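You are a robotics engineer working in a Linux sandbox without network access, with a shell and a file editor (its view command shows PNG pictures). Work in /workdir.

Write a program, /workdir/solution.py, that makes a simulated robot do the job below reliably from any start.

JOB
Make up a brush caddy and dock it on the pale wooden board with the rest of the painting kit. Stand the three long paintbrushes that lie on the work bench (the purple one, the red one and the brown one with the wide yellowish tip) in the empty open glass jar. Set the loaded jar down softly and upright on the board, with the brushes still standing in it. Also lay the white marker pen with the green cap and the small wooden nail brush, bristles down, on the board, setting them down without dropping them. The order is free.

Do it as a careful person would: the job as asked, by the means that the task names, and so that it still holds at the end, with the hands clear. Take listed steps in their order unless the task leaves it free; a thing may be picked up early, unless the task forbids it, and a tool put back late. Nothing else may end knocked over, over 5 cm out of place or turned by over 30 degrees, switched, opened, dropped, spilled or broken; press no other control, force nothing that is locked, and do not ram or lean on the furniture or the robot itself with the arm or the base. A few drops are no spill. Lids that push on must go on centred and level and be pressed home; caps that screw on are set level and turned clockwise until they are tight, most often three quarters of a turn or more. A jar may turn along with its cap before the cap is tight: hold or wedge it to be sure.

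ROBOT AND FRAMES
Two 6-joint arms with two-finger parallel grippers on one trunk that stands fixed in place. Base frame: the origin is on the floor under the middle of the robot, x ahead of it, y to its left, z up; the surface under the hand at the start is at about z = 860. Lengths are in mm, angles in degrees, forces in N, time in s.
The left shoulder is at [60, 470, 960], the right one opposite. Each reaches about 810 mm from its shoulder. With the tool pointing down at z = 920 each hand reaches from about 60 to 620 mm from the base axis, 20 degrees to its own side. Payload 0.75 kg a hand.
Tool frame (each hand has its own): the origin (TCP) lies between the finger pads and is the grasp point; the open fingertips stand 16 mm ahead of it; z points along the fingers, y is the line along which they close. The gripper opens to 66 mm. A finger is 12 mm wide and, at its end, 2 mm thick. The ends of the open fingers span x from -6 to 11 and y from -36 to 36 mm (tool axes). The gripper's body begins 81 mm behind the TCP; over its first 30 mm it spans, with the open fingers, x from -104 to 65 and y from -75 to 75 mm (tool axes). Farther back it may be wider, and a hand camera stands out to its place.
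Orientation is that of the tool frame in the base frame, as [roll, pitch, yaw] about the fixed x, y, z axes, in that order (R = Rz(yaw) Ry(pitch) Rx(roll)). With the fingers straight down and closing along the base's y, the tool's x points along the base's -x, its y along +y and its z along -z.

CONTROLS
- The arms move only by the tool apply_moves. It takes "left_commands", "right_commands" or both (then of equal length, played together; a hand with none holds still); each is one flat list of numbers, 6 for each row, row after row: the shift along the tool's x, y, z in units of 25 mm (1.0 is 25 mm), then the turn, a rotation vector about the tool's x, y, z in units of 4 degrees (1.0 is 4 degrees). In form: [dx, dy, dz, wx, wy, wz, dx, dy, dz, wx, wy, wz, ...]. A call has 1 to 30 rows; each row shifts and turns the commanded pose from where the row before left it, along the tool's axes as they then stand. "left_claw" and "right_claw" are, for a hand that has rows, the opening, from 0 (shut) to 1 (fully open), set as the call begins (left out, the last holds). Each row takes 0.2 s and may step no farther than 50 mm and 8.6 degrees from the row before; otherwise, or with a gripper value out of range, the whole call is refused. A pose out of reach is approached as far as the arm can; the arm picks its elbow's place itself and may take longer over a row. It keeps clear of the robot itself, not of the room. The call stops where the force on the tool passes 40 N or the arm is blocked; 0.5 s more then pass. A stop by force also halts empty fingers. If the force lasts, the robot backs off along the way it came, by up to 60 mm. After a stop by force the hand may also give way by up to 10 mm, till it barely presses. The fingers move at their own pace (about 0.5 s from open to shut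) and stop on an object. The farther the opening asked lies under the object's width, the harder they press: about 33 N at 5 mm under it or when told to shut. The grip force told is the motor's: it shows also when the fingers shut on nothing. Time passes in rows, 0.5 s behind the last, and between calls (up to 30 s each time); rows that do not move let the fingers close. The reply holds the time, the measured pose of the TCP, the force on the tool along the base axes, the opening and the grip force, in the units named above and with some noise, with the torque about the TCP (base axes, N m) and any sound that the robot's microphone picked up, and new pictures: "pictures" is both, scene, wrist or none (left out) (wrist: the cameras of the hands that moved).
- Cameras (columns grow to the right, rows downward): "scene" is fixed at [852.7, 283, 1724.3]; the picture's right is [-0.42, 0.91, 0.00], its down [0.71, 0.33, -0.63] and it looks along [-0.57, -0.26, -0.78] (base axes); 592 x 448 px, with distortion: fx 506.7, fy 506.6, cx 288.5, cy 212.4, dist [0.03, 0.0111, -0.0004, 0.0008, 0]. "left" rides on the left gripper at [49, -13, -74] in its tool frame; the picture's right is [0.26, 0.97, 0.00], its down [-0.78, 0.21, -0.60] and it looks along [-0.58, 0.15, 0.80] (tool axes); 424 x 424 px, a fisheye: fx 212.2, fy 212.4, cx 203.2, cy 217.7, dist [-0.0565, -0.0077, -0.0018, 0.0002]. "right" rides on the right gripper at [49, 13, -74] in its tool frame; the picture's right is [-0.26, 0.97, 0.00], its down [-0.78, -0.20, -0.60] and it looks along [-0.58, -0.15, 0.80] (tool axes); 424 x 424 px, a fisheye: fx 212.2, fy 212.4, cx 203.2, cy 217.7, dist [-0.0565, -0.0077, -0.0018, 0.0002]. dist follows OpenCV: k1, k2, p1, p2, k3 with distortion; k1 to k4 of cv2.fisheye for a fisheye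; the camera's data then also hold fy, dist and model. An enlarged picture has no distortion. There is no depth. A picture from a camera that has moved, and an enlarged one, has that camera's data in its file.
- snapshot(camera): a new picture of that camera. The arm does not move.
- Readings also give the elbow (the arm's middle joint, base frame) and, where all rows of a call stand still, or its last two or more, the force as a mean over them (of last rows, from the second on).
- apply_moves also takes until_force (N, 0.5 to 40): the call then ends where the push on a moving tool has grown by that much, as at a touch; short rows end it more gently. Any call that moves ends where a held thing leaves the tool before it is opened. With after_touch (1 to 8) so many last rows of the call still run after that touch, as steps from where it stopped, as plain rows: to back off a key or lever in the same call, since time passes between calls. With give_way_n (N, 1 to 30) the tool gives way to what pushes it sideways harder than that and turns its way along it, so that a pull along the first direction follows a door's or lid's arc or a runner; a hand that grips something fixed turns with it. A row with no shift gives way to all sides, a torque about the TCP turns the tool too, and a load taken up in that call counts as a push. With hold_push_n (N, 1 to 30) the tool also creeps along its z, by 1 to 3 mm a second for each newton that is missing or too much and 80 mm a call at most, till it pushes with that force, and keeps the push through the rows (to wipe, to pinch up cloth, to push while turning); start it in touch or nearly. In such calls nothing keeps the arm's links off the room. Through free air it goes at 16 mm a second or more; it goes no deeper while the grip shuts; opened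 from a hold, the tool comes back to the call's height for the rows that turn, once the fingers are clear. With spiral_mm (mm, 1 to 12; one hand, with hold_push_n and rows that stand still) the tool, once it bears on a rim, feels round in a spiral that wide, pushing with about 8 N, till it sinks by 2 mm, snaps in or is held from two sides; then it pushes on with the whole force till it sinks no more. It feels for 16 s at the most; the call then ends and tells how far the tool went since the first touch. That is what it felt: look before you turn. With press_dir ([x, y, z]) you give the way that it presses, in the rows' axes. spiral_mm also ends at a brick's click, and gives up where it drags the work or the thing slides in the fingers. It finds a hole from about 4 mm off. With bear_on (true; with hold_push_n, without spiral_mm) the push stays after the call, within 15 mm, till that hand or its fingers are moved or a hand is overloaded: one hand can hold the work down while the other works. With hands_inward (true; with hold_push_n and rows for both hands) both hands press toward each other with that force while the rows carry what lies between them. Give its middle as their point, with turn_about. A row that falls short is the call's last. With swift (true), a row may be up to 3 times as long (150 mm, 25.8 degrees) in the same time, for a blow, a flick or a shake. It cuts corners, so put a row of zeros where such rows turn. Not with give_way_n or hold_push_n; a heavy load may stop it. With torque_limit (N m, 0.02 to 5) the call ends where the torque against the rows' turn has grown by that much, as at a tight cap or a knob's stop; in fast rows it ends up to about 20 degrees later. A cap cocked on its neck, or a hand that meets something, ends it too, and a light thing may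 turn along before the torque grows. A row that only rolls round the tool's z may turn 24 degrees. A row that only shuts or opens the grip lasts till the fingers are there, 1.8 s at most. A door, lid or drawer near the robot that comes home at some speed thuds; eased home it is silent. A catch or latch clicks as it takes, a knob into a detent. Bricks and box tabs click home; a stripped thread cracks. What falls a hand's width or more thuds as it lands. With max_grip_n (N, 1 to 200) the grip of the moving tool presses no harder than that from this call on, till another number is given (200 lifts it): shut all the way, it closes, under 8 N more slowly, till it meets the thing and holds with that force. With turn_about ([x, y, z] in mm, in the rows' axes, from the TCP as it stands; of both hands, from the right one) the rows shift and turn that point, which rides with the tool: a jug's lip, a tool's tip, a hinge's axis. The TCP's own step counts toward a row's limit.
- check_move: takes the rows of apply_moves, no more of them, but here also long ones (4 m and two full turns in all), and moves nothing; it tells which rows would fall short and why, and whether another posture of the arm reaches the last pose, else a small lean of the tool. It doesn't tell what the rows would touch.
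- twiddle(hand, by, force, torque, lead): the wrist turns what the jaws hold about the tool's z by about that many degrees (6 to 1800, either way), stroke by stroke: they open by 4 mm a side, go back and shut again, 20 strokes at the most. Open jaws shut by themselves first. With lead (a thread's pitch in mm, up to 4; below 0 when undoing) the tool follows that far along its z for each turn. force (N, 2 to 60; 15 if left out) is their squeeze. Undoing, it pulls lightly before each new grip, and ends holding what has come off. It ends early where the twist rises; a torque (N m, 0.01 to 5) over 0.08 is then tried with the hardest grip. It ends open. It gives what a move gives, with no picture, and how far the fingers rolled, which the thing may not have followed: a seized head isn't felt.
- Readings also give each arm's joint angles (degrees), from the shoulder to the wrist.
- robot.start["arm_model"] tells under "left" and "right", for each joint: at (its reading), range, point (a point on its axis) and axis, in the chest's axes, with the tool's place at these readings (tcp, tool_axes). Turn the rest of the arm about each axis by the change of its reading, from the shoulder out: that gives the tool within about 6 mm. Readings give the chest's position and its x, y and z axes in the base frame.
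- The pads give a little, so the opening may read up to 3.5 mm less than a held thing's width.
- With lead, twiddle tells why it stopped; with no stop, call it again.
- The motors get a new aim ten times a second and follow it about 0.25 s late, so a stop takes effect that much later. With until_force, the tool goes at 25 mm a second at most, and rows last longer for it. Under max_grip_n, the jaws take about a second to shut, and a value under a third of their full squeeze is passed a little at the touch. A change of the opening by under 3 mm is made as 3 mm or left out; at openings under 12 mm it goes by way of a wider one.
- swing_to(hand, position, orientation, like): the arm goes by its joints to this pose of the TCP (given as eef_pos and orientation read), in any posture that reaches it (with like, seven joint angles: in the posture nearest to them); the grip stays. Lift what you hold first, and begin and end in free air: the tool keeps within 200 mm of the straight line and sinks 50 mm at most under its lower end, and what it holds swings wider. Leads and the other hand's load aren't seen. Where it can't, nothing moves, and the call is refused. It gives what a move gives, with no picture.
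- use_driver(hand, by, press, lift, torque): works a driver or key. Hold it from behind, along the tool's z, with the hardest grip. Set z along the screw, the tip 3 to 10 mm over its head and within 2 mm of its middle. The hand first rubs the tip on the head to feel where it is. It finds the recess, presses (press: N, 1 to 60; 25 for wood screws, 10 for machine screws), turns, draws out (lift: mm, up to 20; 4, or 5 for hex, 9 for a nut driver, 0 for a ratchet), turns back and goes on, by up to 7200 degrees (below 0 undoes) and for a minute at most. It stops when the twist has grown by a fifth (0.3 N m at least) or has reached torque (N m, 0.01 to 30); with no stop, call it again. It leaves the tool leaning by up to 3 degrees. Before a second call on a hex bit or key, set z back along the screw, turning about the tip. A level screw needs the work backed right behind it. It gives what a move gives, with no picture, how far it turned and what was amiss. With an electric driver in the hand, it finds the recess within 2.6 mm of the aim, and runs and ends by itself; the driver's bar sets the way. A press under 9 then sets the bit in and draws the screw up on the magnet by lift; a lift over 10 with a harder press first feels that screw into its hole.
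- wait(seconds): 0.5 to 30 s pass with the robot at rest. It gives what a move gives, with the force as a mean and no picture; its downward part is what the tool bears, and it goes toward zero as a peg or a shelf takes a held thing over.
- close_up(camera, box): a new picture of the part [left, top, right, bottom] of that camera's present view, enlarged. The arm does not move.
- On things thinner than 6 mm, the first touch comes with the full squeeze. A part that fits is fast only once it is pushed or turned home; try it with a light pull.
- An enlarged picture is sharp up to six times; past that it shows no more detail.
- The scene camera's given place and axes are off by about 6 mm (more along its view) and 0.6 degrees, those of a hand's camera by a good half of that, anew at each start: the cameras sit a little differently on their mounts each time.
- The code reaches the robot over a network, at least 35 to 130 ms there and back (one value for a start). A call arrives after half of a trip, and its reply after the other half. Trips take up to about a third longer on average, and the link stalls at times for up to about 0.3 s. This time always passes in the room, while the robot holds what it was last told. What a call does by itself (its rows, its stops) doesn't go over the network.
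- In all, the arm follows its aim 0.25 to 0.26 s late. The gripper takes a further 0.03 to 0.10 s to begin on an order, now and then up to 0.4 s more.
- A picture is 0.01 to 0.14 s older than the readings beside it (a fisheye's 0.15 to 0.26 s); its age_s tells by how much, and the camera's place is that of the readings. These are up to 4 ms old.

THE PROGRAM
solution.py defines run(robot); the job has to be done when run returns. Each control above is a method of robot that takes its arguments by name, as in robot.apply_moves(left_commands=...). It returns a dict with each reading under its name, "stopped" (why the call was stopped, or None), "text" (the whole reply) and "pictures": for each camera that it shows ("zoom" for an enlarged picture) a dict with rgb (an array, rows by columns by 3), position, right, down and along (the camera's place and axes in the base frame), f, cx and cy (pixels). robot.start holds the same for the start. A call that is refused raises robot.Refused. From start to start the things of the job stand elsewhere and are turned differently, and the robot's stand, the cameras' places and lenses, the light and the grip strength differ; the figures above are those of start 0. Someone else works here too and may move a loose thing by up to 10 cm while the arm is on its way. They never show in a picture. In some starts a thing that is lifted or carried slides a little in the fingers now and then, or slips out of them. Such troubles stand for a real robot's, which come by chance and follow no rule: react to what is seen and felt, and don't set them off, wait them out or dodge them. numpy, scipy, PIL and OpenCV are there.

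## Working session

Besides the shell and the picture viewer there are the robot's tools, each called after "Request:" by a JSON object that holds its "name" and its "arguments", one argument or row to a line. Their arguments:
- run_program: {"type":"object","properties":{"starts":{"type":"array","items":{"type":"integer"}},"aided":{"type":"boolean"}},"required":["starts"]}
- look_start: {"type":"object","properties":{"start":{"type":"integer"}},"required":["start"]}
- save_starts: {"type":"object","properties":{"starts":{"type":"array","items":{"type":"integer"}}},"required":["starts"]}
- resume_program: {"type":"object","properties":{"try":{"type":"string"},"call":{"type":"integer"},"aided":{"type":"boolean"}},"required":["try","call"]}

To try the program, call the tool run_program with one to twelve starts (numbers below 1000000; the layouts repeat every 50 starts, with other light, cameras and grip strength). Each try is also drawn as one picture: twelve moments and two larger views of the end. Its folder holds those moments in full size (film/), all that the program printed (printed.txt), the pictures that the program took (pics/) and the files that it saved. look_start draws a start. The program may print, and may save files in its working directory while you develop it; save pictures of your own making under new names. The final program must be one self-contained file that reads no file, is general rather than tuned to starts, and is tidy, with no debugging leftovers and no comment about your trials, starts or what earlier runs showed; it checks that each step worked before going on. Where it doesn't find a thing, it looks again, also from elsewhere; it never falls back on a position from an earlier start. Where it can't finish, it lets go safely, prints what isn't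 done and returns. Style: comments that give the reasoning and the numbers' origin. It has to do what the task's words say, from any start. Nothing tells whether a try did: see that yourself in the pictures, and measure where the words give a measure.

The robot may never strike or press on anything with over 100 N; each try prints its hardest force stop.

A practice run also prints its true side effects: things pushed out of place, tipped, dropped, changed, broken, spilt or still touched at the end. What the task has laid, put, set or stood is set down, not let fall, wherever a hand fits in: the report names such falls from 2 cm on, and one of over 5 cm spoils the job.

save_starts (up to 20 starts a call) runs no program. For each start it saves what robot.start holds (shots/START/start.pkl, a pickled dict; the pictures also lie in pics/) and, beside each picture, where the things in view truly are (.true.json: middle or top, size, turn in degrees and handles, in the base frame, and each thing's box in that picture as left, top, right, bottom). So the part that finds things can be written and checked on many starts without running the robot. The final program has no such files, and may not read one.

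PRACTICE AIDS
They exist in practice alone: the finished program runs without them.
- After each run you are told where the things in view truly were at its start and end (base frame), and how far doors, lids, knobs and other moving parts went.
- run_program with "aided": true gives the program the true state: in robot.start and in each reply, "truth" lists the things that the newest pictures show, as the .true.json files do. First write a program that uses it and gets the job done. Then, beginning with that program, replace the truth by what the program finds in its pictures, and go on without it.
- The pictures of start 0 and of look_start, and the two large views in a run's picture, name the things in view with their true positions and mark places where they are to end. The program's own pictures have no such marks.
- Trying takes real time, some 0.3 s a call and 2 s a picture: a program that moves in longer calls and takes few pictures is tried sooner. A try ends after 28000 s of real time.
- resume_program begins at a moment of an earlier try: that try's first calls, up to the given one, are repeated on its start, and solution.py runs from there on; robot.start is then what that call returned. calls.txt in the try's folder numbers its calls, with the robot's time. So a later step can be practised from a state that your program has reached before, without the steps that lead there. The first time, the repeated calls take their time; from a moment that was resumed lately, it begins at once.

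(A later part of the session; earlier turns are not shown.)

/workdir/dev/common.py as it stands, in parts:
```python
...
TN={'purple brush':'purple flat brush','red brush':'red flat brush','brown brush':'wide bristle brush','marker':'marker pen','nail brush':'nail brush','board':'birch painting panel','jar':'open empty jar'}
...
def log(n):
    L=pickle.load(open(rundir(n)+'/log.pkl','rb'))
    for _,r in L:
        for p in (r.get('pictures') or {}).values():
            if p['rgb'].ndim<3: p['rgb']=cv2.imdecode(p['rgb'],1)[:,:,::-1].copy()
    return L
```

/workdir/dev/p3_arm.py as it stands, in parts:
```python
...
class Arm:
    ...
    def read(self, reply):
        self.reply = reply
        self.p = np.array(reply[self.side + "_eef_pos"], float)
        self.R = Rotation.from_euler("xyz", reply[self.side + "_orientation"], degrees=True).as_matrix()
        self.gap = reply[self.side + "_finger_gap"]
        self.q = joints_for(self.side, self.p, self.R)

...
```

```bash
cd /workdir && cat dev/p6_job.py; cat dev/dbg2.py dev/common.py dev/logsheet.py
```

```text
# ----------------------------------------------------------------------- job

DOWN = tool_axes(180, 0)
SIGN = {"left": 1, "right": -1}
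TRIES = 6       # for each thing
ROUNDS = 6 * TRIES + 1


class Job:
    def __init__(self, robot):
        self.arms = {side: Arm(robot, side) for side in SHOULDER}
        self.scene = Scene(robot, self.arms)
        self.planner = Planner(self.scene)
        self.placed = set()             # set down on the board by the hand, and not touched since
        self.tries = Counter()          # how often each thing has been searched for or reached for

    def travel(self, arm, p, R, step=35, **options):
        """Go to a pose by a clear route; the options apply to the last leg."""
        for at, axes in self.planner.route(arm, p, R)[:-1]:
            if np.linalg.norm(at - p) > 5 and (np.linalg.norm(at - arm.p) > 5 or axes is R):
                arm.go(at, axes, step, within=5 if arm.held else None)
        arm.go(p, R, step, **options)

    def park(self):
        """Both hands high and to the sides, where they hide nothing from the fixed camera."""
        for side, arm in self.arms.items():
            p = np.array([240.0, 450.0 * SIGN[side], 1100.0])
            if np.linalg.norm(arm.p - p) > 25:
                self.travel(arm, p, DOWN, step=45)

    def calibrate(self):
        """Aim the fixed camera by the fingers; as given, it is off by up to 25 mm at the bench."""
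        scene, swings = self.scene, []
        for side, arm in self.arms.items():
            p, R = np.array([450.0, 140.0 * SIGN[side], 1030.0]), tool_axes(180 - 20 * SIGN[side], -45)
            self.park()
            before = scene.close_up(p, 105)
            self.travel(arm, p, R, step=45, gap=FULL_GAP)
            shift, score = fit_fingers(scene.close_up(p, 105), before, arm.p, arm.R, arm.gap, 35)
            if score > 0.5:
                ray = arm.p - before.position
                swings.append(np.cross(unit(ray + shift), unit(ray)))
        if swings:
            scene.aim = Rotation.from_rotvec(np.mean(swings, axis=0)).as_matrix()

    def search(self, name):
        """Look for a thing from above with the hand cameras."""
        for y, side in product((360.0, 120.0), SHOULDER):
            arm = self.arms[side]
            self.travel(arm, np.array([340.0, y * SIGN[side], 1090.0]), DOWN, gap=FULL_GAP, look="wrist")
            best = candidates(self.scene.apart_from(arm.view(), name), name)[0]
            self.park()
            if self.scene.confirm([best]):
                return
            if best.score > THINGS[name]["enough"] + 0.15 and name not in ("board", "jar"):
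                self.scene.seen[name] = best        # the hand camera will check it again before the grip
                return

    def lift(self, arm, grasp, height):
        """Shut the fingers on a thing and raise it."""
        arm.grip(0)
        arm.held = grasp
        del self.scene.seen[grasp.name]
        self.placed.discard(grasp.name)
        if arm.holds():
            arm.go(arm.p + UP * height, step=8, within=4)
        if not arm.holds():
            raise Trouble("the fingers did not get the %s (opening %.0f mm)" % (grasp.name, arm.gap))

    def pick(self, arm, grasp):
        """Pick up a thing that lies flat, homing in on it with the hand camera."""
        name, kind, thing = grasp.name, THINGS[grasp.name], self.scene.seen[grasp.name]
        self.travel(arm, *grasp.at(thing, HOVER), gap=kind["gap"], look="wrist")
        for next_height in (22, None):
            fit = refine(arm.view(), thing, reach=25, swing=8)
            if fit.score < kind["enough"] or abs(wrap(fit.yaw - thing.yaw)) > 90:
                raise Trouble("the %s is not where it was" % name)
            thing = fit
            if next_height:
                arm.go(*grasp.at(thing, next_height), step=15, within=3, look="wrist")
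        arm.go(*grasp.at(thing, 12), step=8)
        if name == "nail brush":        # held by its wood alone, so that the fingers will stay above the marker
            arm.go(*grasp.at(thing), step=5, within=2.5)
        else:                           # the fingertips have to get down to the bench
            arm.touch_down(*grasp.at(thing), step=5)
            if grasp.roll:              # the lower finger of a rolled hand rises as they close
                arm.grip(kind["width"] + 9)
                arm.touch_down(*grasp.at(thing), step=3)
        self.lift(arm, grasp, 30)
        return thing

    def load_error(self, arm, grasp):
        """How far the held thing hangs from where the readings put it (up to 10 mm), if a close-up shows that."""
        axes = arm.R @ grasp.axes.T
        believed = Sighting(grasp.name, arm.p - axes @ grasp.place, bearing(axes[:, 0]))
        view = self.scene.close_up(arm.p, 105)
        if grasp.name == "jar":
            fit = fit_rim(view, believed, 16)
        else:
            fit = fit_held(view, believed, arm.p, arm.R, arm.gap, 16)
        return fit.p - believed.p if fit.score > 0.45 else np.zeros(3)

    def set_down(self, arm, grasp, spot, error=0.0):
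        """Lower the held thing till it bears, open just enough to free it, and draw back."""
        name = grasp.name
        p, R = grasp.at(spot)
        p = p - error
        arm.go(p + UP * 12, R, step=6, within=2.5)
        arm.touch_down(p, R, step=2)    # 10 mm a second
        if not arm.holds():
            raise Trouble("the %s has left the fingers" % name)
        arm.grip(min(THINGS[name]["width"] + 12, FULL_GAP))
        arm.held = None
        self.scene.seen[name] = spot
        if name == "jar":
            self.scene.standing = {brush: azimuth + spot.yaw for brush, azimuth in self.scene.standing.items()}
            spot.yaw = 0.0
        arm.go(arm.p - R[:, 2] * 60, R, step=10)

    def laid(self):
        return [name for name in LAYOUT if name in self.placed and self.scene.on_board(name)]

    def bring_to_board(self, arm, grasp, origin, spots):
        """Set the held thing down on the board, which is checked once more from just above it."""
        name, scene = grasp.name, self.scene
        for _ in range(3):
            cost, way = self.planner.setting(grasp, self.planner.roomiest(name, spots)[1])
            if cost == np.inf:
                break
            hold, spot = way
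            self.travel(arm, *hold.at(spot, 22), step=12 if name == "jar" else 20, within=4)
            if scene.board_in_place():
                self.set_down(arm, hold, spot, self.load_error(arm, hold))
                self.placed.add(name)
                return
            self.travel(arm, *grasp.at(origin, 30), step=12)
            scene.survey()
            if "board" not in scene.seen:
                break
            spots = self.planner.layout(self.laid())
        raise Trouble("the %s cannot be brought to the board" % name)

    def pick_jar(self, arm, grasp):
        """Take the jar by its neck. The fingers clear that by 3 mm a side, so they are aimed in a close-up."""
        scene, jar = self.scene, self.scene.seen["jar"]
        before = scene.jar_close_up(jar)
        self.travel(arm, *self.planner.before_jar(grasp, jar), gap=FULL_GAP, within=2)
        view = scene.jar_close_up(jar)
        rim = fit_rim(scene.unblocked(view), jar, 8)
        if rim.score < THINGS["jar"]["enough"]:
            raise Trouble("the jar is not where it was")
        shift, score = fit_fingers(view, before, arm.p, arm.R, arm.gap, 18)
        if score < 0.45:
            raise Trouble("the fingers do not show beside the jar")
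        jar = Sighting("jar", rim.p - shift)
        p, R = grasp.at(jar)
        arm.go(p + 36 * heading(grasp.azimuth), R, step=10, within=1.5)
        arm.go(p, R, step=6, within=2.5)
        self.lift(arm, grasp, 18)
        return jar

    def tip_error(self, arm, grasp, azimuth, before):
        """Hold the brush on end beside the jar's mouth and see how far its tip is from where it is taken to be.

        None if the jar is no longer there."""
        scene, jar = self.scene, self.scene.seen["jar"]
        lean = WAY_IN[0][2]
        axis = turn(heading(azimuth + 90), lean) @ UP

        def darkness(tip):      # the dark handle shows best against a pale background
            axes = np.column_stack([axis, unit(np.cross(axis, before.position - tip))])
            return np.mean(before.sample(View.grid(tip + 25 * axis, (55, 14), 2, axes))[0][..., 1] < 0.6)

        tips = [jar.p + UP * (JAR_HEIGHT + 30) + 45 * heading(azimuth + swing) for swing in range(90, 271, 30)]
        tips = [tip for tip in tips if reachable(arm.side, *grasp.upright(tip, azimuth, lean)) is not None]
        for tip in sorted(tips, key=darkness)[:3]:
            p, R = grasp.upright(tip, azimuth, lean)
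            self.travel(arm, p, R, step=30, within=4)
            view = scene.jar_close_up(jar)
            if not self.jar_in_place(view):
                return None
            believed = arm.p + arm.R @ R.T @ (tip - p)
            shift, score = fit_tip(view, before, believed, axis, 35)
            if score > 0.6:
                return shift
        raise Trouble("the tip of the %s does not show" % grasp.name)

    def jar_in_place(self, view):
        return fit_rim(self.scene.unblocked(view), self.scene.seen["jar"], 6).score > THINGS["jar"]["enough"] - 0.1

    def stand_in_jar(self, arm, grasp, origin):
        """Stand the held brush in the jar, handle first."""
        name, scene = grasp.name, self.scene
        for _ in range(3):
            cost, azimuth = self.planner.standing(grasp)
            if cost == np.inf:
                break
            jar = scene.seen["jar"]
            error = self.tip_error(arm, grasp, azimuth, scene.jar_close_up(jar))
            if error is not None:
                # Each brush goes in beside those before it, not onto them.
                foot = jar.p - error + heading(azimuth + 90) * SIGN[arm.side] * 8 * min(len(scene.standing), 1)
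                poses = [grasp.upright(foot + UP * height - heading(azimuth) * near, azimuth, lean)
                         for height, near, lean in WAY_IN]
                arm.go(*poses[0], step=15, within=3)
                if self.jar_in_place(scene.jar_close_up(jar)):
                    self.lower_into_jar(arm, poses)
                    scene.standing[name] = azimuth
                    self.placed.discard("jar")      # the jar is to be set down with all three in it
                    return
            self.travel(arm, *grasp.at(origin, 30), step=30)
            scene.survey()
            if "jar" not in scene.seen:
                break
        raise Trouble("the %s cannot be brought to the jar" % name)

    def lower_into_jar(self, arm, poses):
        try:
            for p, R in poses[1:]:
                arm.go(p, R, step=10)
            arm.touch_down(p - UP * 10, R, step=4)      # the jar's floor is 6 mm thick
            if not arm.holds():
                raise Trouble("the %s has left the fingers" % arm.held.name)
        except Trouble:
            for pose in poses[::-1]:
                arm.go(*pose, step=10)
            raise
        arm.grip(24)
        arm.held = None
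        arm.go(arm.p - R[:, 2] * 70, R, step=15)

    def move(self, grasp, spots):
        """Pick a thing up and bring it to its place; failing that, put it back."""
        arm, origin = self.arms[grasp.side], self.scene.seen[grasp.name]
        try:
            origin = self.pick_jar(arm, grasp) if grasp.name == "jar" else self.pick(arm, grasp)
            if grasp.name in BRUSHES:
                self.stand_in_jar(arm, grasp, origin)
            else:
                self.bring_to_board(arm, grasp, origin, spots)
        finally:
            if arm.holds():
                self.travel(arm, *grasp.at(origin, 22), step=12)
                self.set_down(arm, grasp, origin)
            elif arm.held:
                arm.held = None
                arm.grip(THINGS[grasp.name]["gap"])

    def undone(self):
        done = self.laid() + list(self.scene.standing)
        return [name for name in ("marker", "nail brush", *BRUSHES, "jar") if name not in done]

    def step(self):
        """Move the thing that is easiest now; False if there is none left to try.

        The board's things come first, while the hand has room there, and the jar comes last."""
        scene, planner = self.scene, self.planner
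        undone = [name for name in self.undone() if self.tries[name] < TRIES]
        for name in dict.fromkeys(["board", "jar", *undone]):
            if name not in scene.seen and self.tries[name] < TRIES:
                self.tries[name] += 2
                self.search(name)
        spots = planner.layout(self.laid()) if "board" in scene.seen else {}
        plans = {name: planner.best_grasp(name, spots.get(name)) for name in undone
                 if name in scene.seen and ("jar" in scene.seen if name in BRUSHES else spots)}
        jar_plan = plans.pop("jar", (np.inf, None))
        order = {"marker": 0, "nail brush": 10}
        _, name = cheapest((plans[name][0] + order.get(name, 20) + 8 * self.tries[name], name) for name in plans)
        cost, grasp = plans.get(name, (np.inf, None))
        # A jar that stands out of a hand's reach, or in its way, is brought to the board first.
        if cost > 7 and jar_plan[0] < np.inf and (
                cost == np.inf or not scene.on_board("jar") and planner.cost_after_docking(name, spots) < cost - 6):
            cost, grasp = jar_plan
        if cost == np.inf:
            return False
        self.tries[grasp.name] += 1
        self.move(grasp, spots)
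        return True


def run(robot):
    job = Job(robot)
    job.calibrate()
    for _ in range(ROUNDS):
        try:
            job.park()
            job.scene.survey()
            if not job.undone() or not job.step():
                break
        except (Trouble, robot.Refused) as trouble:
            print("Looking again:", trouble)
    undone = job.undone()
    print("Not in place: " + ", ".join(undone) if undone else "The caddy and the kit are on the board.")

# ======================= DEV LOGGER =======================
import pickle,time,traceback
np.set_printoptions(precision=1,suppress=True,linewidth=220)
TN={'purple brush':'purple flat brush','red brush':'red flat brush','brown brush':'wide bristle brush','marker':'marker pen','nail brush':'nail brush','board':'birch painting panel','jar':'open empty jar'}
LOG=[]; TAG=['']; TRUE={}; JOB=[]
def _truth(r):
    for t in r.get('truth') or []:
        o=TRUE.get(t['name']); TRUE[t['name']]=t
        if o and 'centre' in t and 'centre' in o:
            d=np.array(t['centre'])-o['centre']; held=[TN[a.held.name] for a in JOB[0].arms.values() if a.held] if JOB else []
            if 'open empty jar' in held: held+=[TN[b] for b in BRUSHES]
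            if t['name'] not in held and (np.linalg.norm(d)>4 or abs(wrap(t.get('yaw',0)-o.get('yaw',0)))>8):
                print('   ~%d'%(len(LOG)-1),t['name'],'by',d,'to',t['centre'],'yaw',o.get('yaw'),t.get('yaw'),'tilt',t.get('tilt'))
class Logged:
    def __init__(s,robot): s._r=robot; s.start=robot.start; s.Refused=robot.Refused; LOG.append(('start',robot.start)); _truth(robot.start)
    def __getattr__(s,n):
        f=getattr(s._r,n)
        def g(**k):
            r=f(**k); r['call']=(n,k); LOG.append((TAG[-1],r)); _truth(r)
            if r.get('stopped') and 'until_force' not in k: print('   STOP %d'%(len(LOG)-1),r['stopped'])
            snd=[l for l in r.get('text','').split('\n') if 'sound' in l.lower() or 'hear' in l.lower()]
            if snd: print('   SOUND %d'%(len(LOG)-1),snd)
            return r
        return g
def _err(f):
    t=TRUE.get(TN[f.name])
    if not t: return ''
    return 'err %s %.0f'%((f.p-t['centre'])[:2],0 if f.name=='jar' else wrap(f.yaw-t['yaw'],180 if f.name in('board','nail brush') else 360))
def _t(n):
    t=TRUE.get(TN[n]); return t and (t['centre'],t['yaw'],t['tilt'],t.get('foot_top_z'))
def _fmt(v):
    if isinstance(v,Grasp): return '<%s %s az%d t%d r%d>'%(v.side,v.name,v.azimuth,v.tilt,v.roll)
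    if isinstance(v,Sighting): return '<%s %s y%.0f s%.2f %s>'%(v.name,v.p,v.yaw,v.score,_err(v))
    if isinstance(v,tuple): return ' '.join(map(_fmt,v))
    if isinstance(v,(float,np.floating)): return '%.2f'%v
    if isinstance(v,(Arm,View,Job,Scene,Planner,dict,list)) or getattr(v,'ndim',0)==2: return ''
    return str(v)
def _wrap(owner,name,pre=False,post=True,only=None,extra=None):
    f=owner[name] if isinstance(owner,dict) else getattr(owner,name)
    def g(*a,**k):
        top=TAG[-1]; show=only is None or top in only
        if pre and show: print('%d'%len(LOG),name,_fmt(a))
        TAG.append(name if pre else top)
        try: r=f(*a,**k)
        finally: TAG.pop()
        if post and show: print('  %d'%(len(LOG)-1),name,'->',_fmt(r),extra(a,r) if extra else '')
        return r
    if isinstance(owner,dict): owner[name]=g
    else: setattr(owner,name,g)
_G=globals()
for _n in('calibrate','search','pick','pick_jar','bring_to_board','stand_in_jar','lower_into_jar','set_down'): _wrap(Job,_n,True,False)
_wrap(Scene,'survey',True,False); _wrap(Scene,'inspect'); _wrap(Scene,'board_in_place'); _wrap(_G,'scan',only=['bring_to_board'],extra=lambda a,r:_fmt(r[0])); _wrap(_G,'fit_held',extra=lambda a,r:_fmt(a[1])+str(_t(r.name)))
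_wrap(_G,'refine',only=['pick']); _wrap(_G,'fit_rim',only=['pick_jar','stand_in_jar','bring_to_board']); _wrap(_G,'fit_tip'); _wrap(_G,'fit_fingers')
_wrap(Planner,'roomiest'); _wrap(Planner,'standing',only=['stand_in_jar']); _wrap(Planner,'cost_after_docking')
_wrap(Arm,'touch_down',extra=lambda a,r:'dz %.1f gap %.1f stop %s'%(a[0].p[2]-a[1][2],a[0].gap,bool(a[0].reply['stopped'])))
_wrap(Job,'lift',extra=lambda a,r:'gap %.1f'%a[1].gap)
_wrap(Job,'lower_into_jar',extra=lambda a,r:str([_t(n) for n in BRUSHES+['jar'] if _t(n)[0][2]>890]))
_i=Job.__init__
def _init(s,r): _i(s,r); JOB.append(s)
Job.__init__=_init
_run=run
def run(robot):
    t0=time.process_time()
    try: _run(Logged(robot))
    except Exception: traceback.print_exc(file=__import__('sys').stdout)
    finally:
        print('END calls',len(LOG),'pics',sum(len(r.get('pictures') or {}) for _,r in LOG),'cpu %.0f'%(time.process_time()-t0))
        for n in TN: print('   ',n,_t(n))
        for _,r in LOG:
            for p in (r.get('pictures') or {}).values(): p['rgb']=cv2.imencode('.jpg',np.ascontiguousarray(p['rgb'][:,:,::-1]),[cv2.IMWRITE_JPEG_QUALITY,97,cv2.IMWRITE_JPEG_SAMPLING_FACTOR,cv2.IMWRITE_JPEG_SAMPLING_FACTOR_444])[1]
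        pickle.dump(LOG,open('log.pkl','wb'))
import pickle,json,time,sys,glob
exec(''.join(open(f).read() for f in sorted(glob.glob('/workdir/dev/p[0-6]_*.py'))))
np.set_printoptions(precision=2,suppress=True,linewidth=200)
TN={'purple brush':'purple flat brush','red brush':'red flat brush','brown brush':'wide bristle brush','marker':'marker pen','nail brush':'nail brush','board':'birch painting panel','jar':'open empty jar'}
def load(s): return pickle.load(open(f'/workdir/shots/{s}/start.pkl','rb'))
def true(s,cam='scene'): return {t['name']:t for t in json.load(open(f'/workdir/shots/{s}/pics/000_{cam}.true.json'))['things']}
def rundir(n):
    a,_,b=str(n).partition('.'); return glob.glob('/workdir/runs/%03d_start%s'%(int(a),b or '*'))[0]
def log(n):
    L=pickle.load(open(rundir(n)+'/log.pkl','rb'))
    for _,r in L:
        for p in (r.get('pictures') or {}).values():
            if p['rgb'].ndim<3: p['rgb']=cv2.imdecode(p['rgb'],1)[:,:,::-1].copy()
    return L
exec(open('/workdir/dev/common.py').read())
# logsheet.py cols run:idx[,idx..] ...
cols=int(sys.argv[1]); ims=[]
for a in sys.argv[2:]:
    run,ix=a.split(':'); L=log(run)
    for i in ix.split(','):
      for k in ([int(i)] if i.lstrip('-').isdigit() else [k for k,(t,r) in enumerate(L) if t==i]):
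        t,r=L[k]
        for c,p in (r.get('pictures') or {}).items():
            im=p['rgb'][:,:,::-1].copy(); im=cv2.resize(im,(int(im.shape[1]*424/im.shape[0]),424),interpolation=cv2.INTER_AREA)
            cv2.putText(im,f'{run} {k} {t}',(3,15),0,0.55,(0,255,255),1); ims.append(im)
w=max(i.shape[1] for i in ims); ims=[np.pad(i,((0,0),(0,w-i.shape[1]),(0,0))) for i in ims]
while len(ims)%cols: ims.append(ims[0]*0)
cv2.imwrite('/workdir/view/a.png',np.vstack([np.hstack(ims[i:i+cols]) for i in range(0,len(ims),cols)]))
```

```bash
cd /workdir && cat runs/011_start10/printed.txt | cut -c1-230 | head -150
```

```text
1 calibrate 
  5 fit_fingers -> [10.5  0.7  0. ] 0.77 
  9 fit_fingers -> [6.3 1.4 0. ] 0.87 
11 survey 
  12 inspect -> <board [336.  -85.5 860. ] y88 s0.76 err [-5.   3.5] 0> 
  13 inspect -> <nail brush [ 273.  -240.5  860. ] y9 s0.90 err [-4.   3.5] -1> 
  14 inspect -> <marker [389.5 232.5 860. ] y258 s0.53 err [-4.5  6.5] 0> 
  15 inspect -> <jar [492.5 -37.8 860. ] y0 s0.65 err [-5.5  2.2] 0> 
  16 inspect -> <purple brush [464.5 244.5 860. ] y270 s1.02 err [-2.5 -1.5] 1> 
  17 inspect -> <red brush [268.5 281.5 860. ] y103 s0.95 err [-0.5 -3.5] -1> 
  18 inspect -> <brown brush [ 474.5 -308.   860. ] y98 s1.13 err [-2.5  5. ] 1> 
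19 pick   <left marker az0 t-20 r0>
  19 refine -> <marker [391.5 225.5 860. ] y261 s0.63 err [-2.5 -0.5] 3> 
  21 refine -> <marker [390.5 226.5 860. ] y258 s0.60 err [-3.5  0.5] 0> 
  24 touch_down -> None dz 6.7 gap 42.0 stop True
   ~25 marker pen by [-7.  1.  0.] to [387.0, 227.0, 869.0] yaw -102.0 -102.0 tilt 6
  26 lift -> None gap 15.6
27 bring_to_board   <left marker az0 t-20 r0> <marker [390.5 226.5 860. ] y258 s0.60 err [ 4.5 -0.5] 1> 
  26 roomiest -> 12.67 <marker [290.5 -90.  878. ] y88 s0.00 err [ -95.5 -317. ] -169> 
  30 scan ->  <board [332.  -85.5 860. ] y88 s0.53 err [-9.   3.5] 0>
  30 board_in_place -> True 
  31 fit_held -> <marker [304.  -78.9 900.1] y94 s0.67 err [ 8.  -3.9] 7> <marker [290.4 -88.5 900.1] y88 s0.00 err [ -5.6 -13.5] 1>([296.0, -75.0, 897.0], 87.0, 10, [880.0, 914.0])
32 set_down   <left marker az0 t-20 r0> <marker [290.5 -90.  878. ] y88 s0.00 err [ -5.5 -15. ] 1> [13.6  9.6  0. ]
  34 touch_down -> None dz 12.1 gap 15.4 stop True
38 survey 
  39 inspect -> <board [334.  -85.5 860. ] y89 s0.61 err [-7.   3.5] 1> 
  40 inspect -> <marker [277.5 -84.  878. ] y86 s0.68 err [-8.5  3. ] 0> 
41 pick   <right nail brush az0 t0 r0>
  42 refine -> <nail brush [ 283.  -241.5  860. ] y9 s0.92 err [6.  2.5] -1> 
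  45 refine -> <nail brush [ 283.  -242.5  860. ] y9 s0.93 err [6.  1.5] -1> 
  49 lift -> None gap 35.0
50 bring_to_board   <right nail brush az0 t0 r0> <nail brush [ 283.  -242.5  860. ] y9 s0.93 err [5.  2.5] 0> 
  49 roomiest -> 13.98 <nail brush [341.5 -51.2 878. ] y228 s0.00 err [ 63.5 193.8] 39> 
  55 scan ->  <board [332.  -83.5 860. ] y89 s0.48 err [-9.   5.5] 1>
  55 board_in_place -> True 
  56 fit_held -> <nail brush [341.6 -46.1 897.9] y-135 s0.51 err [-5.4  2.9] -3> <nail brush [341.6 -50.9 897.9] y-132 s0.00 err [-5.4 -1.9] -0>([347.0, -49.0, 915.0], -132.0, 2, [896.0, 933.0])
57 set_down   <right nail brush az0 t0 r0> <nail brush [341.5 -51.2 878. ] y228 s0.00 err [-5.5 -2.2] 0> [0.  4.8 0. ]
  60 touch_down -> None dz 11.7 gap 35.0 stop True
64 survey 
  65 inspect -> <nail brush [347.5 -48.2 878. ] y227 s0.70 err [-3.5  3.8] 1> 
  66 inspect -> <marker [276.5 -84.  878. ] y87 s0.64 err [-9.5  3. ] 1> 
67 pick   <right brown brush az180 t15 r0>
  67 refine -> <brown brush [ 476.5 -316.   860. ] y97 s1.16 err [-0.5 -3. ] 0> 
  68 refine -> <brown brush [ 475.5 -317.   860. ] y97 s1.13 err [-1.5 -4. ] 0> 
  70 touch_down -> None dz 0.1 gap 33.8 stop True
  72 lift -> None gap 8.8
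73 stand_in_jar   <right brown brush az180 t15 r0> <brown brush [ 475.5 -317.   860. ] y97 s1.13 err [ 2.5 -4. ] 0>
  72 standing -> 0.00 0 
  79 fit_rim -> <jar [492.5 -37.8 860. ] y0 s0.65 err [-5.5  2.2] 0> 
  79 fit_tip -> [-8.4  4.2  0. ] 1.00 
  81 fit_rim -> <jar [492.5 -37.8 860. ] y0 s0.57 err [-5.5  2.2] 0> 
82 lower_into_jar   
  85 touch_down -> None dz 11.1 gap 8.8 stop True
  87 lower_into_jar -> None [([520.0, -42.0, 952.0], 5.0, 60, [863.0, 1040.0]), ([498.0, -40.0, 903.0], -166.0, 0, [860.0, 946.0])]
89 survey 
90 pick   <left purple brush az180 t15 r0>
  90 refine -> <purple brush [466.5 231.5 860. ] y271 s0.82 err [ -0.5 -14.5] 2> 
  91 refine -> <purple brush [465.5 227.5 860. ] y271 s0.82 err [ -1.5 -18.5] 2> 
  93 touch_down -> None dz 0.4 gap 34.4 stop True
  96 lift -> None gap 8.2
97 stand_in_jar   <left purple brush az180 t15 r0> <purple brush [465.5 227.5 860. ] y271 s0.82 err [ -1.5 -18.5] 2>
  96 standing -> 1.42 -30 
  101 fit_rim -> <jar [492.5 -37.8 860. ] y0 s0.64 err [-5.5  2.2] 0> 
  101 fit_tip -> [25.9 -4.2  0. ] 1.00 
  104 fit_rim -> <jar [492.5 -37.8 860. ] y0 s0.60 err [-5.5  2.2] 0> 
105 lower_into_jar   
   ~105 open empty jar by [-15.  23.   9.] to [483.0, -17.0, 912.0] yaw -166.0 -161.0 tilt 32
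   ~105 wide bristle brush by [-65.  61.  -9.] to [455.0, 19.0, 943.0] yaw 5.0 126.0 tilt 134
   ~106 wide bristle brush by [ 1. -7.  1.] to [456.0, 12.0, 944.0] yaw 126.0 130.0 tilt 129
  107 touch_down -> None dz 41.0 gap 8.2 stop True
   ~108 open empty jar by [ 15. -14.  -8.] to [498.0, -36.0, 904.0] yaw -159.0 -159.0 tilt 3
   ~108 wide bristle brush by [ 25. -28.   9.] to [481.0, -17.0, 953.0] yaw 132.0 136.0 tilt 116
   ~109 purple flat brush by [ 7. -2. -5.] to [539.0, -86.0, 972.0] yaw -48.0 -46.0 tilt 44
   ~109 wide bristle brush by [ 4. -4. -1.] to [485.0, -21.0, 952.0] yaw 136.0 138.0 tilt 111
  109 lower_into_jar -> None [([539.0, -86.0, 972.0], -46.0, 44, [915.0, 1030.0]), ([485.0, -21.0, 952.0], 138.0, 111, [860.0, 1043.0]), ([500.0, -37.0, 903.0], -158.0, 0, [860.0, 946.0])]
111 survey 
  112 inspect -> <jar [494.6 -34.3 860. ] y0 s0.61 err [-5.4  2.7] 0> 
  113 inspect -> <brown brush [327.  98. 860.] y141 s0.65 err [-158.  119.] 3> 
114 pick   <left red brush az180 t15 r0>
  114 refine -> <red brush [266.5 284.5 860. ] y106 s0.96 err [-3.5  2.5] 2> 
   ~115 red flat brush by [ 19. -72.   0.] to [289.0, 210.0, 865.0] yaw 104.0 104.0 tilt 0
  115 refine -> <red brush [270.5 277.5 860. ] y287 s0.30 err [-18.5  67.5] -177> 
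Looking again: the red brush is not where it was
118 survey 
  119 inspect -> <purple brush [284. 228. 860.] y284 s0.81 err [-255.  314.] -30> 
  120 inspect -> <red brush [271.5 261.5 860. ] y282 s-0.76 err [-17.5  51.5] 178> 
  121 inspect -> <red brush [660. -96. 860.] y137 s0.49 err [ 371. -306.] 33> 
  122 inspect -> <red brush [626.5 -95.  860. ] y319 s0.23 err [ 337.5 -305. ] -145> 
  123 inspect -> <red brush [ 632. -193.  860.] y518 s-0.15 err [ 343. -403.] 54> 
124 search  red brush
  126 inspect -> <red brush [605.5 475.5 860. ] y284 s-0.77 err [316.5 265.5] -180> 
  129 inspect -> <red brush [ 236. -302.  860.] y450 s-0.83 err [ -53. -512.] -14> 
  132 inspect -> <red brush [678.   10.5 860. ] y238 s-0.37 err [ 389.  -199.5] 134> 
  135 inspect -> <red brush [608.5 -47.5 860. ] y317 s-0.02 err [ 319.5 -257.5] -147> 
136 pick   <left purple brush az180 t10 r0>
  136 refine -> <purple brush [286. 208. 860.] y286 s0.30 err [-253.  294.] -28> 
Looking again: the purple brush is not where it was
138 survey 
  139 inspect -> <red brush [660. -96. 860.] y137 s0.49 err [ 371. -306.] 33> 
  140 inspect -> <red brush [626.5 -95.  860. ] y319 s0.23 err [ 337.5 -305. ] -145> 
  141 inspect -> <red brush [ 632. -193.  860.] y518 s-0.15 err [ 343. -403.] 54> 
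142 search  red brush
  144 inspect -> <red brush [509.  358.5 860. ] y276 s-0.81 err [220.  148.5] 172> 
  147 inspect -> <red brush [ 236.  -361.5  860. ] y90 s-0.83 err [ -53.  -571.5] -14> 
  150 inspect -> <red brush [295.5 211.  860. ] y468 s-0.77 err [6.5 1. ] 4> 
  153 inspect -> <red brush [606.  -45.5 860. ] y318 s0.03 err [ 317.  -255.5] -146> 
154 pick   <left purple brush az180 t10 r0>
  154 refine -> <purple brush [285. 210. 860.] y466 s0.33 err [-254.  296.] 152> 
Looking again: the purple brush is not where it was
156 survey 
  157 inspect -> <red brush [660. -96. 860.] y137 s0.49 err [ 371. -306.] 33> 
  158 inspect -> <red brush [626.5 -95.  860. ] y319 s0.22 err [ 337.5 -305. ] -145> 
  159 inspect -> <red brush [ 632. -193.  860.] y518 s-0.15 err [ 343. -403.] 54> 
160 search  red brush
  162 inspect -> <red brush [509.  357.5 860. ] y276 s-0.82 err [220.  147.5] 172> 
  165 inspect -> <red brush [ 238. -296.  860.] y268 s-0.80 err [ -51. -506.] 164> 
  168 inspect -> <red brush [617.5 234.  860. ] y191 s-0.14 err [328.5  24. ] 87> 
  171 inspect -> <red brush [611.  -49.5 860. ] y318 s-0.03 err [ 322.  -259.5] -146> 
  171 cost_after_docking -> 16.73 
172 pick   <left brown brush az180 t-5 r0>
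  173 refine -> <brown brush [326. 123. 860.] y134 s-0.21 err [-159.  144.] -4> 
Looking again: the brown brush is not where it was
176 survey 
  177 inspect -> <red brush [660. -96. 860.] y137 s0.49 err [ 371. -306.] 33> 
  178 inspect -> <red brush [628.5 -96.  860. ] y141 s0.23 err [ 339.5 -306. ] 37> 
  179 inspect -> <red brush [ 632. -193.  860.] y518 s-0.15 err [ 343. -403.] 54> 
180 pick   <left purple brush az180 t10 r0>
  180 refine -> <purple brush [286. 207. 860.] y285 s0.40 err [-253.  293.] -29> 
Looking again: the purple brush is not where it was
182 survey 
  183 inspect -> <red brush [660. -96. 860.] y137 s0.49 err [ 371. -306.] 33> 
  184 inspect -> <red brush [626.5 -95.  860. ] y319 s0.22 err [ 337.5 -305. ] -145> 
  185 inspect -> <red brush [ 632. -193.  860.] y518 s-0.15 err [ 343. -403.] 54> 
  185 cost_after_docking -> 16.73 
186 pick   <left brown brush az180 t-5 r0>
  187 refine -> <brown brush [327. 123. 860.] y133 s-0.19 err [-158.  144.] -5> 
Looking again: the brown brush is not where it was
190 survey 
  191 inspect -> <red brush [660. -96. 860.] y137 s0.49 err [ 371. -306.] 33> 
  192 inspect -> <red brush [626.5 -95.  860. ] y319 s0.23 err [ 337.5 -305. ] -145> 
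  193 inspect -> <red brush [ 632. -193.  860.] y518 s-0.15 err [ 343. -403.] 54> 
194 pick   <left purple brush az180 t10 r0>
  194 refine -> <purple brush [285. 209. 860.] y466 s0.32 err [-254.  295.] 152> 
Looking again: the purple brush is not where it was
196 survey 
  197 inspect -> <red brush [660. -96. 860.] y137 s0.49 err [ 371. -306.] 33> 
  198 inspect -> <red brush [626.5 -95.  860. ] y319 s0.23 err [ 337.5 -305. ] -145> 
  199 inspect -> <red brush [ 632. -193.  860.] y518 s-0.15 err [ 343. -403.] 54> 
  199 cost_after_docking -> 16.73 
200 pick   <left brown brush az180 t-5 r0>
```

```bash
cd /workdir && python3 dev/logsheet.py 3 11.10:90,91,101,104,111,114 && for s in 1 6; do echo == $s; grep -n -A200 "pick   <.*brush az180" runs/011_start$s/printed.txt | grep -v "inspect" | cut -c1-200 | head -70; done
```

```text
== 1
19:24 pick   <right nail brush az180 t-10 r0>
20-  24 refine -> <nail brush [ 336. -200.  860.] y34 s0.93 err [-5.  8.] 2> 
21-  25 refine -> <nail brush [ 338. -203.  860.] y34 s0.89 err [-3.  5.] 2> 
22-  29 lift -> None gap 35.2
23-30 bring_to_board   <right nail brush az180 t-10 r0> <nail brush [ 338. -203.  860.] y34 s0.89 err [0. 3.] 2> 
24-  29 roomiest -> 10.79 <nail brush [341.2   6.  878. ] y-138 s0.00 err [  3.2 212. ] 10> 
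25-  33 scan ->  <board [379.5  23.5 860. ] y1 s0.44 err [1.5 4.5] 1>
26-  33 board_in_place -> True 
27-  34 fit_held -> <nail brush [346.4   9.  899.6] y38 s0.53 err [2.4 4. ] -1> <nail brush [341.6   7.4 899.6] y42 s0.00 err [-2.4  2.4] 3>([344.0, 5.0, 916.0], -141.0, 1, [898.0, 934.0])
28-35 set_down   <right nail brush az180 t-10 r0> <nail brush [341.2   6.  878. ] y42 s0.00 err [-2.8  1. ] 3> [4.8 1.6 0. ]
29-  37 touch_down -> None dz 10.5 gap 35.2 stop True
30-41 survey 
32:43 pick   <right brown brush az180 t15 r0>
33-   ~43 dried dye root by [ 6. -5.  1.] to [762.0, -188.0, 952.0] yaw -115.0 -119.0 tilt 0
34-  43 refine -> <brown brush [ 457. -263.  860.] y94 s0.91 err [-6. 10.] 2> 
35-  44 refine -> <brown brush [ 456. -265.  860.] y93 s1.13 err [-7.  8.] 1> 
36-  47 touch_down -> None dz 6.7 gap 34.0 stop True
37-   ~48 wide bristle brush by [-6.  0.  0.] to [457.0, -273.0, 865.0] yaw 92.0 91.0 tilt 17
38-   ~49 wide bristle brush by [-10.  -1.   2.] to [447.0, -274.0, 867.0] yaw 91.0 94.0 tilt 106
39-Looking again: the fingers did not get the brown brush (opening 0 mm)
40-   ~50 wide bristle brush by [-8.  0. -2.] to [439.0, -274.0, 865.0] yaw 94.0 96.0 tilt 180
41-52 survey 
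44:55 pick   <left purple brush az180 t-5 r0>
45-  55 refine -> <purple brush [453.  251.5 860. ] y88 s0.89 err [1.  6.5] 3> 
46-  56 refine -> <purple brush [453.  260.5 860. ] y88 s0.76 err [ 1.  15.5] 3> 
47-  59 touch_down -> None dz 6.0 gap 34.0 stop True
48-   ~60 purple flat brush by [-4.  1.  0.] to [448.0, 246.0, 865.0] yaw 85.0 83.0 tilt 1
49-  61 lift -> None gap 8.0
50-62 stand_in_jar   <left purple brush az180 t-5 r0> <purple brush [453.  260.5 860. ] y88 s0.76 err [ 5.  14.5] 4>
51-  61 standing -> 2.05 -20 
52-  65 fit_rim -> <jar [543.5 -54.9 860. ] y0 s0.58 err [3.5 5.1] 0> 
53-  65 fit_tip -> [ 1.4 18.9  0. ] 0.99 
54-  67 fit_rim -> <jar [543.5 -54.9 860. ] y0 s0.60 err [3.5 5.1] 0> 
55-68 lower_into_jar   
56-  71 touch_down -> None dz 7.5 gap 7.6 stop True
57-  73 lower_into_jar -> None [([555.0, -79.0, 956.0], -35.0, 61, [863.0, 1048.0]), ([540.0, -60.0, 903.0], -55.0, 0, [860.0, 946.0])]
58-75 survey 
60:77 pick   <left red brush az180 t-5 r0>
61-  77 refine -> <red brush [382. 277. 860.] y90 s0.85 err [ 0. 13.] 4> 
62-  78 refine -> <red brush [383. 265. 860.] y90 s0.79 err [1. 1.] 4> 
63-  81 touch_down -> None dz 9.5 gap 33.6 stop True
64-Looking again: the fingers did not get the red brush (opening 0 mm)
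65-86 survey 
67:88 pick   <right brown brush az180 t15 r0>
68-  88 refine -> <brown brush [ 432.5 -264.5  860. ] y97 s0.90 err [-6.5  9.5] 1> 
69-  89 refine -> <brown brush [ 431.5 -266.5  860. ] y97 s1.14 err [-7.5  7.5] 1> 
70-  91 touch_down -> None dz -0.9 gap 34.0 stop True
71-  93 lift -> None gap 9.2
72-94 stand_in_jar   <right brown brush az180 t15 r0> <brown brush [ 431.5 -266.5  860. ] y97 s1.14 err [-4.5  8.5] 2>
73-  93 standing -> 0.04 0 
74-  99 fit_rim -> <jar [543.5 -55.6 860. ] y0 s0.47 err [3.5 4.4] 0> 
75-  99 fit_tip -> [12.6 11.9  0. ] 0.95 
76-  103 fit_rim -> <jar [543.5 -54.9 860. ] y0 s0.61 err [3.5 5.1] 0> 
77-104 lower_into_jar   
78-   ~105 purple flat brush by [-11.  -4.   4.] to [542.0, -84.0, 960.0] yaw -35.0 -44.0 tilt 72
79-  107 touch_down -> None dz 4.0 gap 9.2 stop True
80-   ~108 purple flat brush by [-6. -1. -4.] to [536.0, -84.0, 956.0] yaw -39.0 -76.0 tilt 64
81-   ~109 purple flat brush by [-4.  1.  0.] to [532.0, -83.0, 956.0] yaw -76.0 -91.0 tilt 78
82-  109 lower_into_jar -> None [([532.0, -83.0, 956.0], -91.0, 78, [861.0, 1050.0]), ([562.0, -60.0, 952.0], 12.0, 111, [860.0, 1043.0]), ([540.0, -60.0, 903.0], -55.0, 0, [860.0, 946.0])]
83-111 survey 
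86:114 pick   <right purple brush az180 t15 r0>
87-  114 refine -> <purple brush [ 443.5 -268.5  860. ] y77 s0.12 err [ -88.5 -185.5] 168> 
88-Looking again: the purple brush is not where it was
89-116 survey 
90:117 pick   <left red brush az180 t-5 r0>
91-  117 refine -> <red brush [388. 284. 860.] y90 s0.74 err [ 0. 20.] 4> 
92-  118 refine -> <red brush [389. 272. 860.] y270 s0.66 err [1. 8.] -176> 
93-Looking again: the red brush is not where it was
94-121 survey 
95:122 pick   <right purple brush az180 t15 r0>
== 6
41:57 pick   <left purple brush az180 t15 r0>
42-  57 refine -> <purple brush [427.5 363.5 860. ] y95 s1.00 err [-0.5 10.5] 0> 
43-  58 refine -> <purple brush [424.5 367.5 860. ] y94 s0.93 err [-3.5 14.5] -1> 
44-  60 touch_down -> None dz -2.3 gap 33.6 stop True
45-  62 lift -> None gap 8.0
46-63 stand_in_jar   <left purple brush az180 t15 r0> <purple brush [424.5 367.5 860. ] y94 s0.93 err [-2.5 13.5] -1>
47-  62 standing -> 0.00 0 
48-  69 fit_rim -> <jar [445.2  96.4 860. ] y0 s0.72 err [ -1.8 -11.6] 0> 
49-  69 fit_tip -> [18.2 21.7  0. ] 1.00 
50-   ~70 open empty jar by [-2.  8.  1.] to [445.0, 116.0, 904.0] yaw -108.0 -116.0 tilt 3
51-  72 fit_rim -> <jar [441.7 102.7 860. ] y0 s0.50 err [ -3.3 -14.3] 0> 
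52-73 lower_into_jar   
53-   ~73 open empty jar by [-1.  4. -2.] to [444.0, 121.0, 903.0] yaw -117.0 -121.0 tilt 0
54-   ~74 open empty jar by [2. 4. 0.] to [446.0, 125.0, 903.0] yaw -121.0 -122.0 tilt 0
55-  75 touch_down -> None dz 12.1 gap 8.0 stop True
56-  77 lower_into_jar -> None [([446.0, 126.0, 903.0], -122.0, 0, [860.0, 946.0])]
57-79 survey 
60:82 pick   <left red brush az180 t15 r0>
61-  82 refine -> <red brush [358.  269.5 860. ] y269 s0.95 err [ 8.  -0.5] -1> 
62-  83 refine -> <red brush [355.  268.5 860. ] y268 s0.92 err [ 5.  -1.5] -2> 
63-  85 touch_down -> None dz 1.4 gap 33.7 stop True
64-  87 lift -> None gap 8.3
65-88 stand_in_jar   <left red brush az180 t15 r0> <red brush [355.  268.5 860. ] y268 s0.92 err [ 8.  -0.5] -2>
66-  87 standing -> 0.00 0 
67-  92 fit_rim -> <jar [443.8 115.3 860. ] y0 s0.68 err [ -2.2 -10.7] 0> 
68-  92 fit_tip -> [2.1 7.  0. ] 0.99 
69-  95 fit_rim -> <jar [443.8 115.3 860. ] y0 s0.56 err [ -2.2 -10.7] 0> 
70-96 lower_into_jar   
71-  99 touch_down -> None dz 4.0 gap 8.3 stop True
72-  101 lower_into_jar -> None [([466.0, 129.0, 948.0], 7.0, 64, [861.0, 1035.0]), ([446.0, 126.0, 903.0], -122.0, 0, [860.0, 946.0])]
73-103 survey 
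75:105 pick   <right brown brush az180 t0 r0>
76-  105 refine -> <brown brush [ 472.5 -116.   860. ] y295 s0.89 err [ 6.5 -4. ] -2> 
77-  106 refine -> <brown brush [ 472.5 -118.   860. ] y295 s0.83 err [ 6.5 -6. ] -2> 
78-  108 touch_down -> None dz 1.2 gap 34.3 stop True
79-  111 lift -> None gap 9.4
80-112 stand_in_jar   <right brown brush az180 t0 r0> <brown brush [ 472.5 -118.   860. ] y295 s0.83 err [ 4.5 -7. ] -2>
81-  111 standing -> 1.72 30 
82-  118 fit_rim -> <jar [443.8 115.3 860. ] y0 s0.63 err [ -2.2 -10.7] 0> 
83-  118 fit_tip -> [-9.8 -4.9  0. ] 0.99 
84-  122 fit_rim -> <jar [443.8 115.3 860. ] y0 s0.50 err [ -2.2 -10.7] 0> 
85-123 lower_into_jar   
86-  127 touch_down -> None dz 4.4 gap 9.4 stop True
87-  129 lower_into_jar -> None [([466.0, 130.0, 948.0], 8.0, 65, [861.0, 1035.0]), ([461.0, 125.0, 957.0], 37.0, 67, [863.0, 1052.0]), ([446.0, 126.0, 903.0], -122.0, 0, [860.0, 946.0])]
88-131 survey 
89-  131 cost_after_docking -> 4.37 
90-132 pick_jar   <left jar az200 t-45 r0>
91-  137 fit_rim -> <jar [443.8 115.3 860. ] y0 s0.59 err [ -2.2 -10.7] 0> 
92-  137 fit_fingers -> [3.5 5.6 0. ] 0.72 
93-  146 lift -> None gap 64.1
94-147 bring_to_board   <left jar az200 t-45 r0> <jar [440.3 109.7 860. ] y0 s0.00 err [ -5.7 -17.3] 0> 
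95-  146 roomiest -> 6.67 <jar [309.4  74.8 878. ] y100 s0.00 err [-136.6  -52.2] 0> 
96-  151 scan ->  <board [293.5  19.  860. ] y100 s0.43 err [ -4.5 -15. ] 0>
97-  151 board_in_place -> True 
98-  152 fit_rim -> <jar [309.8  76.1 899.7] y0 s0.60 err [ -3.2 -12.9] 0> 
99-153 set_down   <left jar az200 t-45 r0> <jar [309.4  74.8 878. ] y0 s0.00 err [ -3.6 -14.2] 0> [2.1 2.1 0. ]
100-  155 touch_down -> None dz 6.2 gap 64.1 stop True
101-159 survey 
110-168 search  marker
115:184 pick   <left purple brush az180 t0 r-10>
116-  185 refine -> <purple brush [475.   86.5 860. ] y551 s0.69 err [ 8.  -0.5] -179> 
117-Looking again: the purple brush is not where it was
118-188 survey 
122-192 search  marker
127:208 pick   <left purple brush az180 t0 r-10>
128-  209 refine -> <purple brush [478.   86.5 860. ] y551 s0.69 err [11.  -0.5] -179> 
129-Looking again: the purple brush is not where it was
130-212 survey 
134-216 search  marker
139:232 pick   <left purple brush az180 t0 r-10>
```

View /workdir/view/a.png

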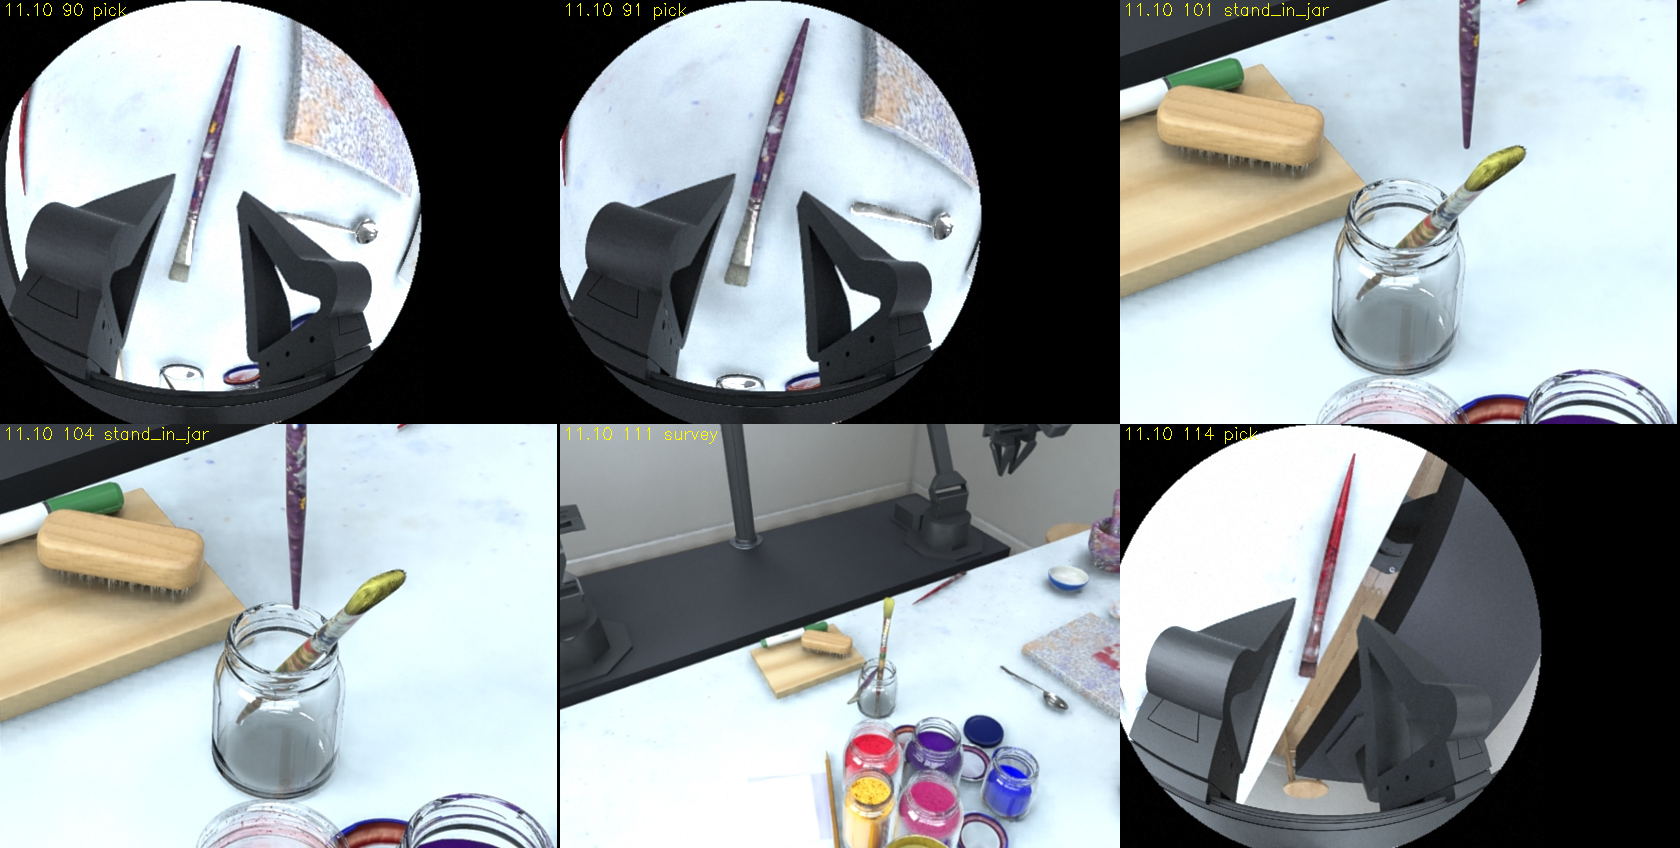

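```bash
cd /workdir && cat > /tmp/v1.py <<'EOF'
exec(open('/workdir/dev/common.py').read())
L=log('11.10')
for i in (91,92,93,94,95,96,97,98,99,100,101,102,103,104,105):
    t,r=L[i]
    T={x['name']:x for x in r.get('truth') or []}
    b=T.get(TN['purple brush'])
    print(i,t,r['call'][0],r['left_eef_pos'],r['left_orientation'],r['left_finger_gap'],b and {k:v for k,v in b.items() if k in('centre','yaw','tilt','foot_top_z')})
print(b)
EOF
python3 /tmp/v1.py
```

```text
91 pick apply_moves [466.8, 208.5, 898.0] [180.0, -15.4, 91.1] 34.4 {'centre': [467.0, 246.0, 865.0], 'yaw': -91.0, 'tilt': 1, 'foot_top_z': [859.0, 871.0]}
92 pick apply_moves [467.2, 205.0, 888.4] [-180.0, -14.9, 91.1] 34.4 {'centre': [467.0, 246.0, 865.0], 'yaw': -91.0, 'tilt': 1, 'foot_top_z': [859.0, 871.0]}
93 pick apply_moves [464.1, 205.1, 876.0] [-179.8, -15.4, 90.8] 34.4 {'centre': [467.0, 246.0, 865.0], 'yaw': -91.0, 'tilt': 1, 'foot_top_z': [859.0, 871.0]}
94 pick apply_moves [463.6, 205.4, 876.4] [-179.7, -15.6, 90.8] 8.2 {'centre': [467.0, 246.0, 865.0], 'yaw': -91.0, 'tilt': 1, 'foot_top_z': [859.0, 871.0]}
95 pick apply_moves [462.5, 205.4, 899.9] [-178.5, -16.2, 90.1] 8.2 {'centre': [466.0, 246.0, 889.0], 'yaw': -91.0, 'tilt': 2, 'foot_top_z': [881.0, 896.0]}
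96 pick apply_moves [464.0, 205.7, 905.5] [-179.7, -15.8, 90.9] 8.2 {'centre': [467.0, 246.0, 894.0], 'yaw': -91.0, 'tilt': 1, 'foot_top_z': [888.0, 901.0]}Traceback (most recent call last):
  File "/tmp/v1.py", line 7, in <module>
    print(i,t,r['call'][0],r['left_eef_pos'],r['left_orientation'],r['left_finger_gap'],b and {k:v for k,v in b.items() if k in('centre','yaw','tilt','foot_top_z')})
                           ~^^^^^^^^^^^^^^^^
KeyError: 'left_eef_pos'
```

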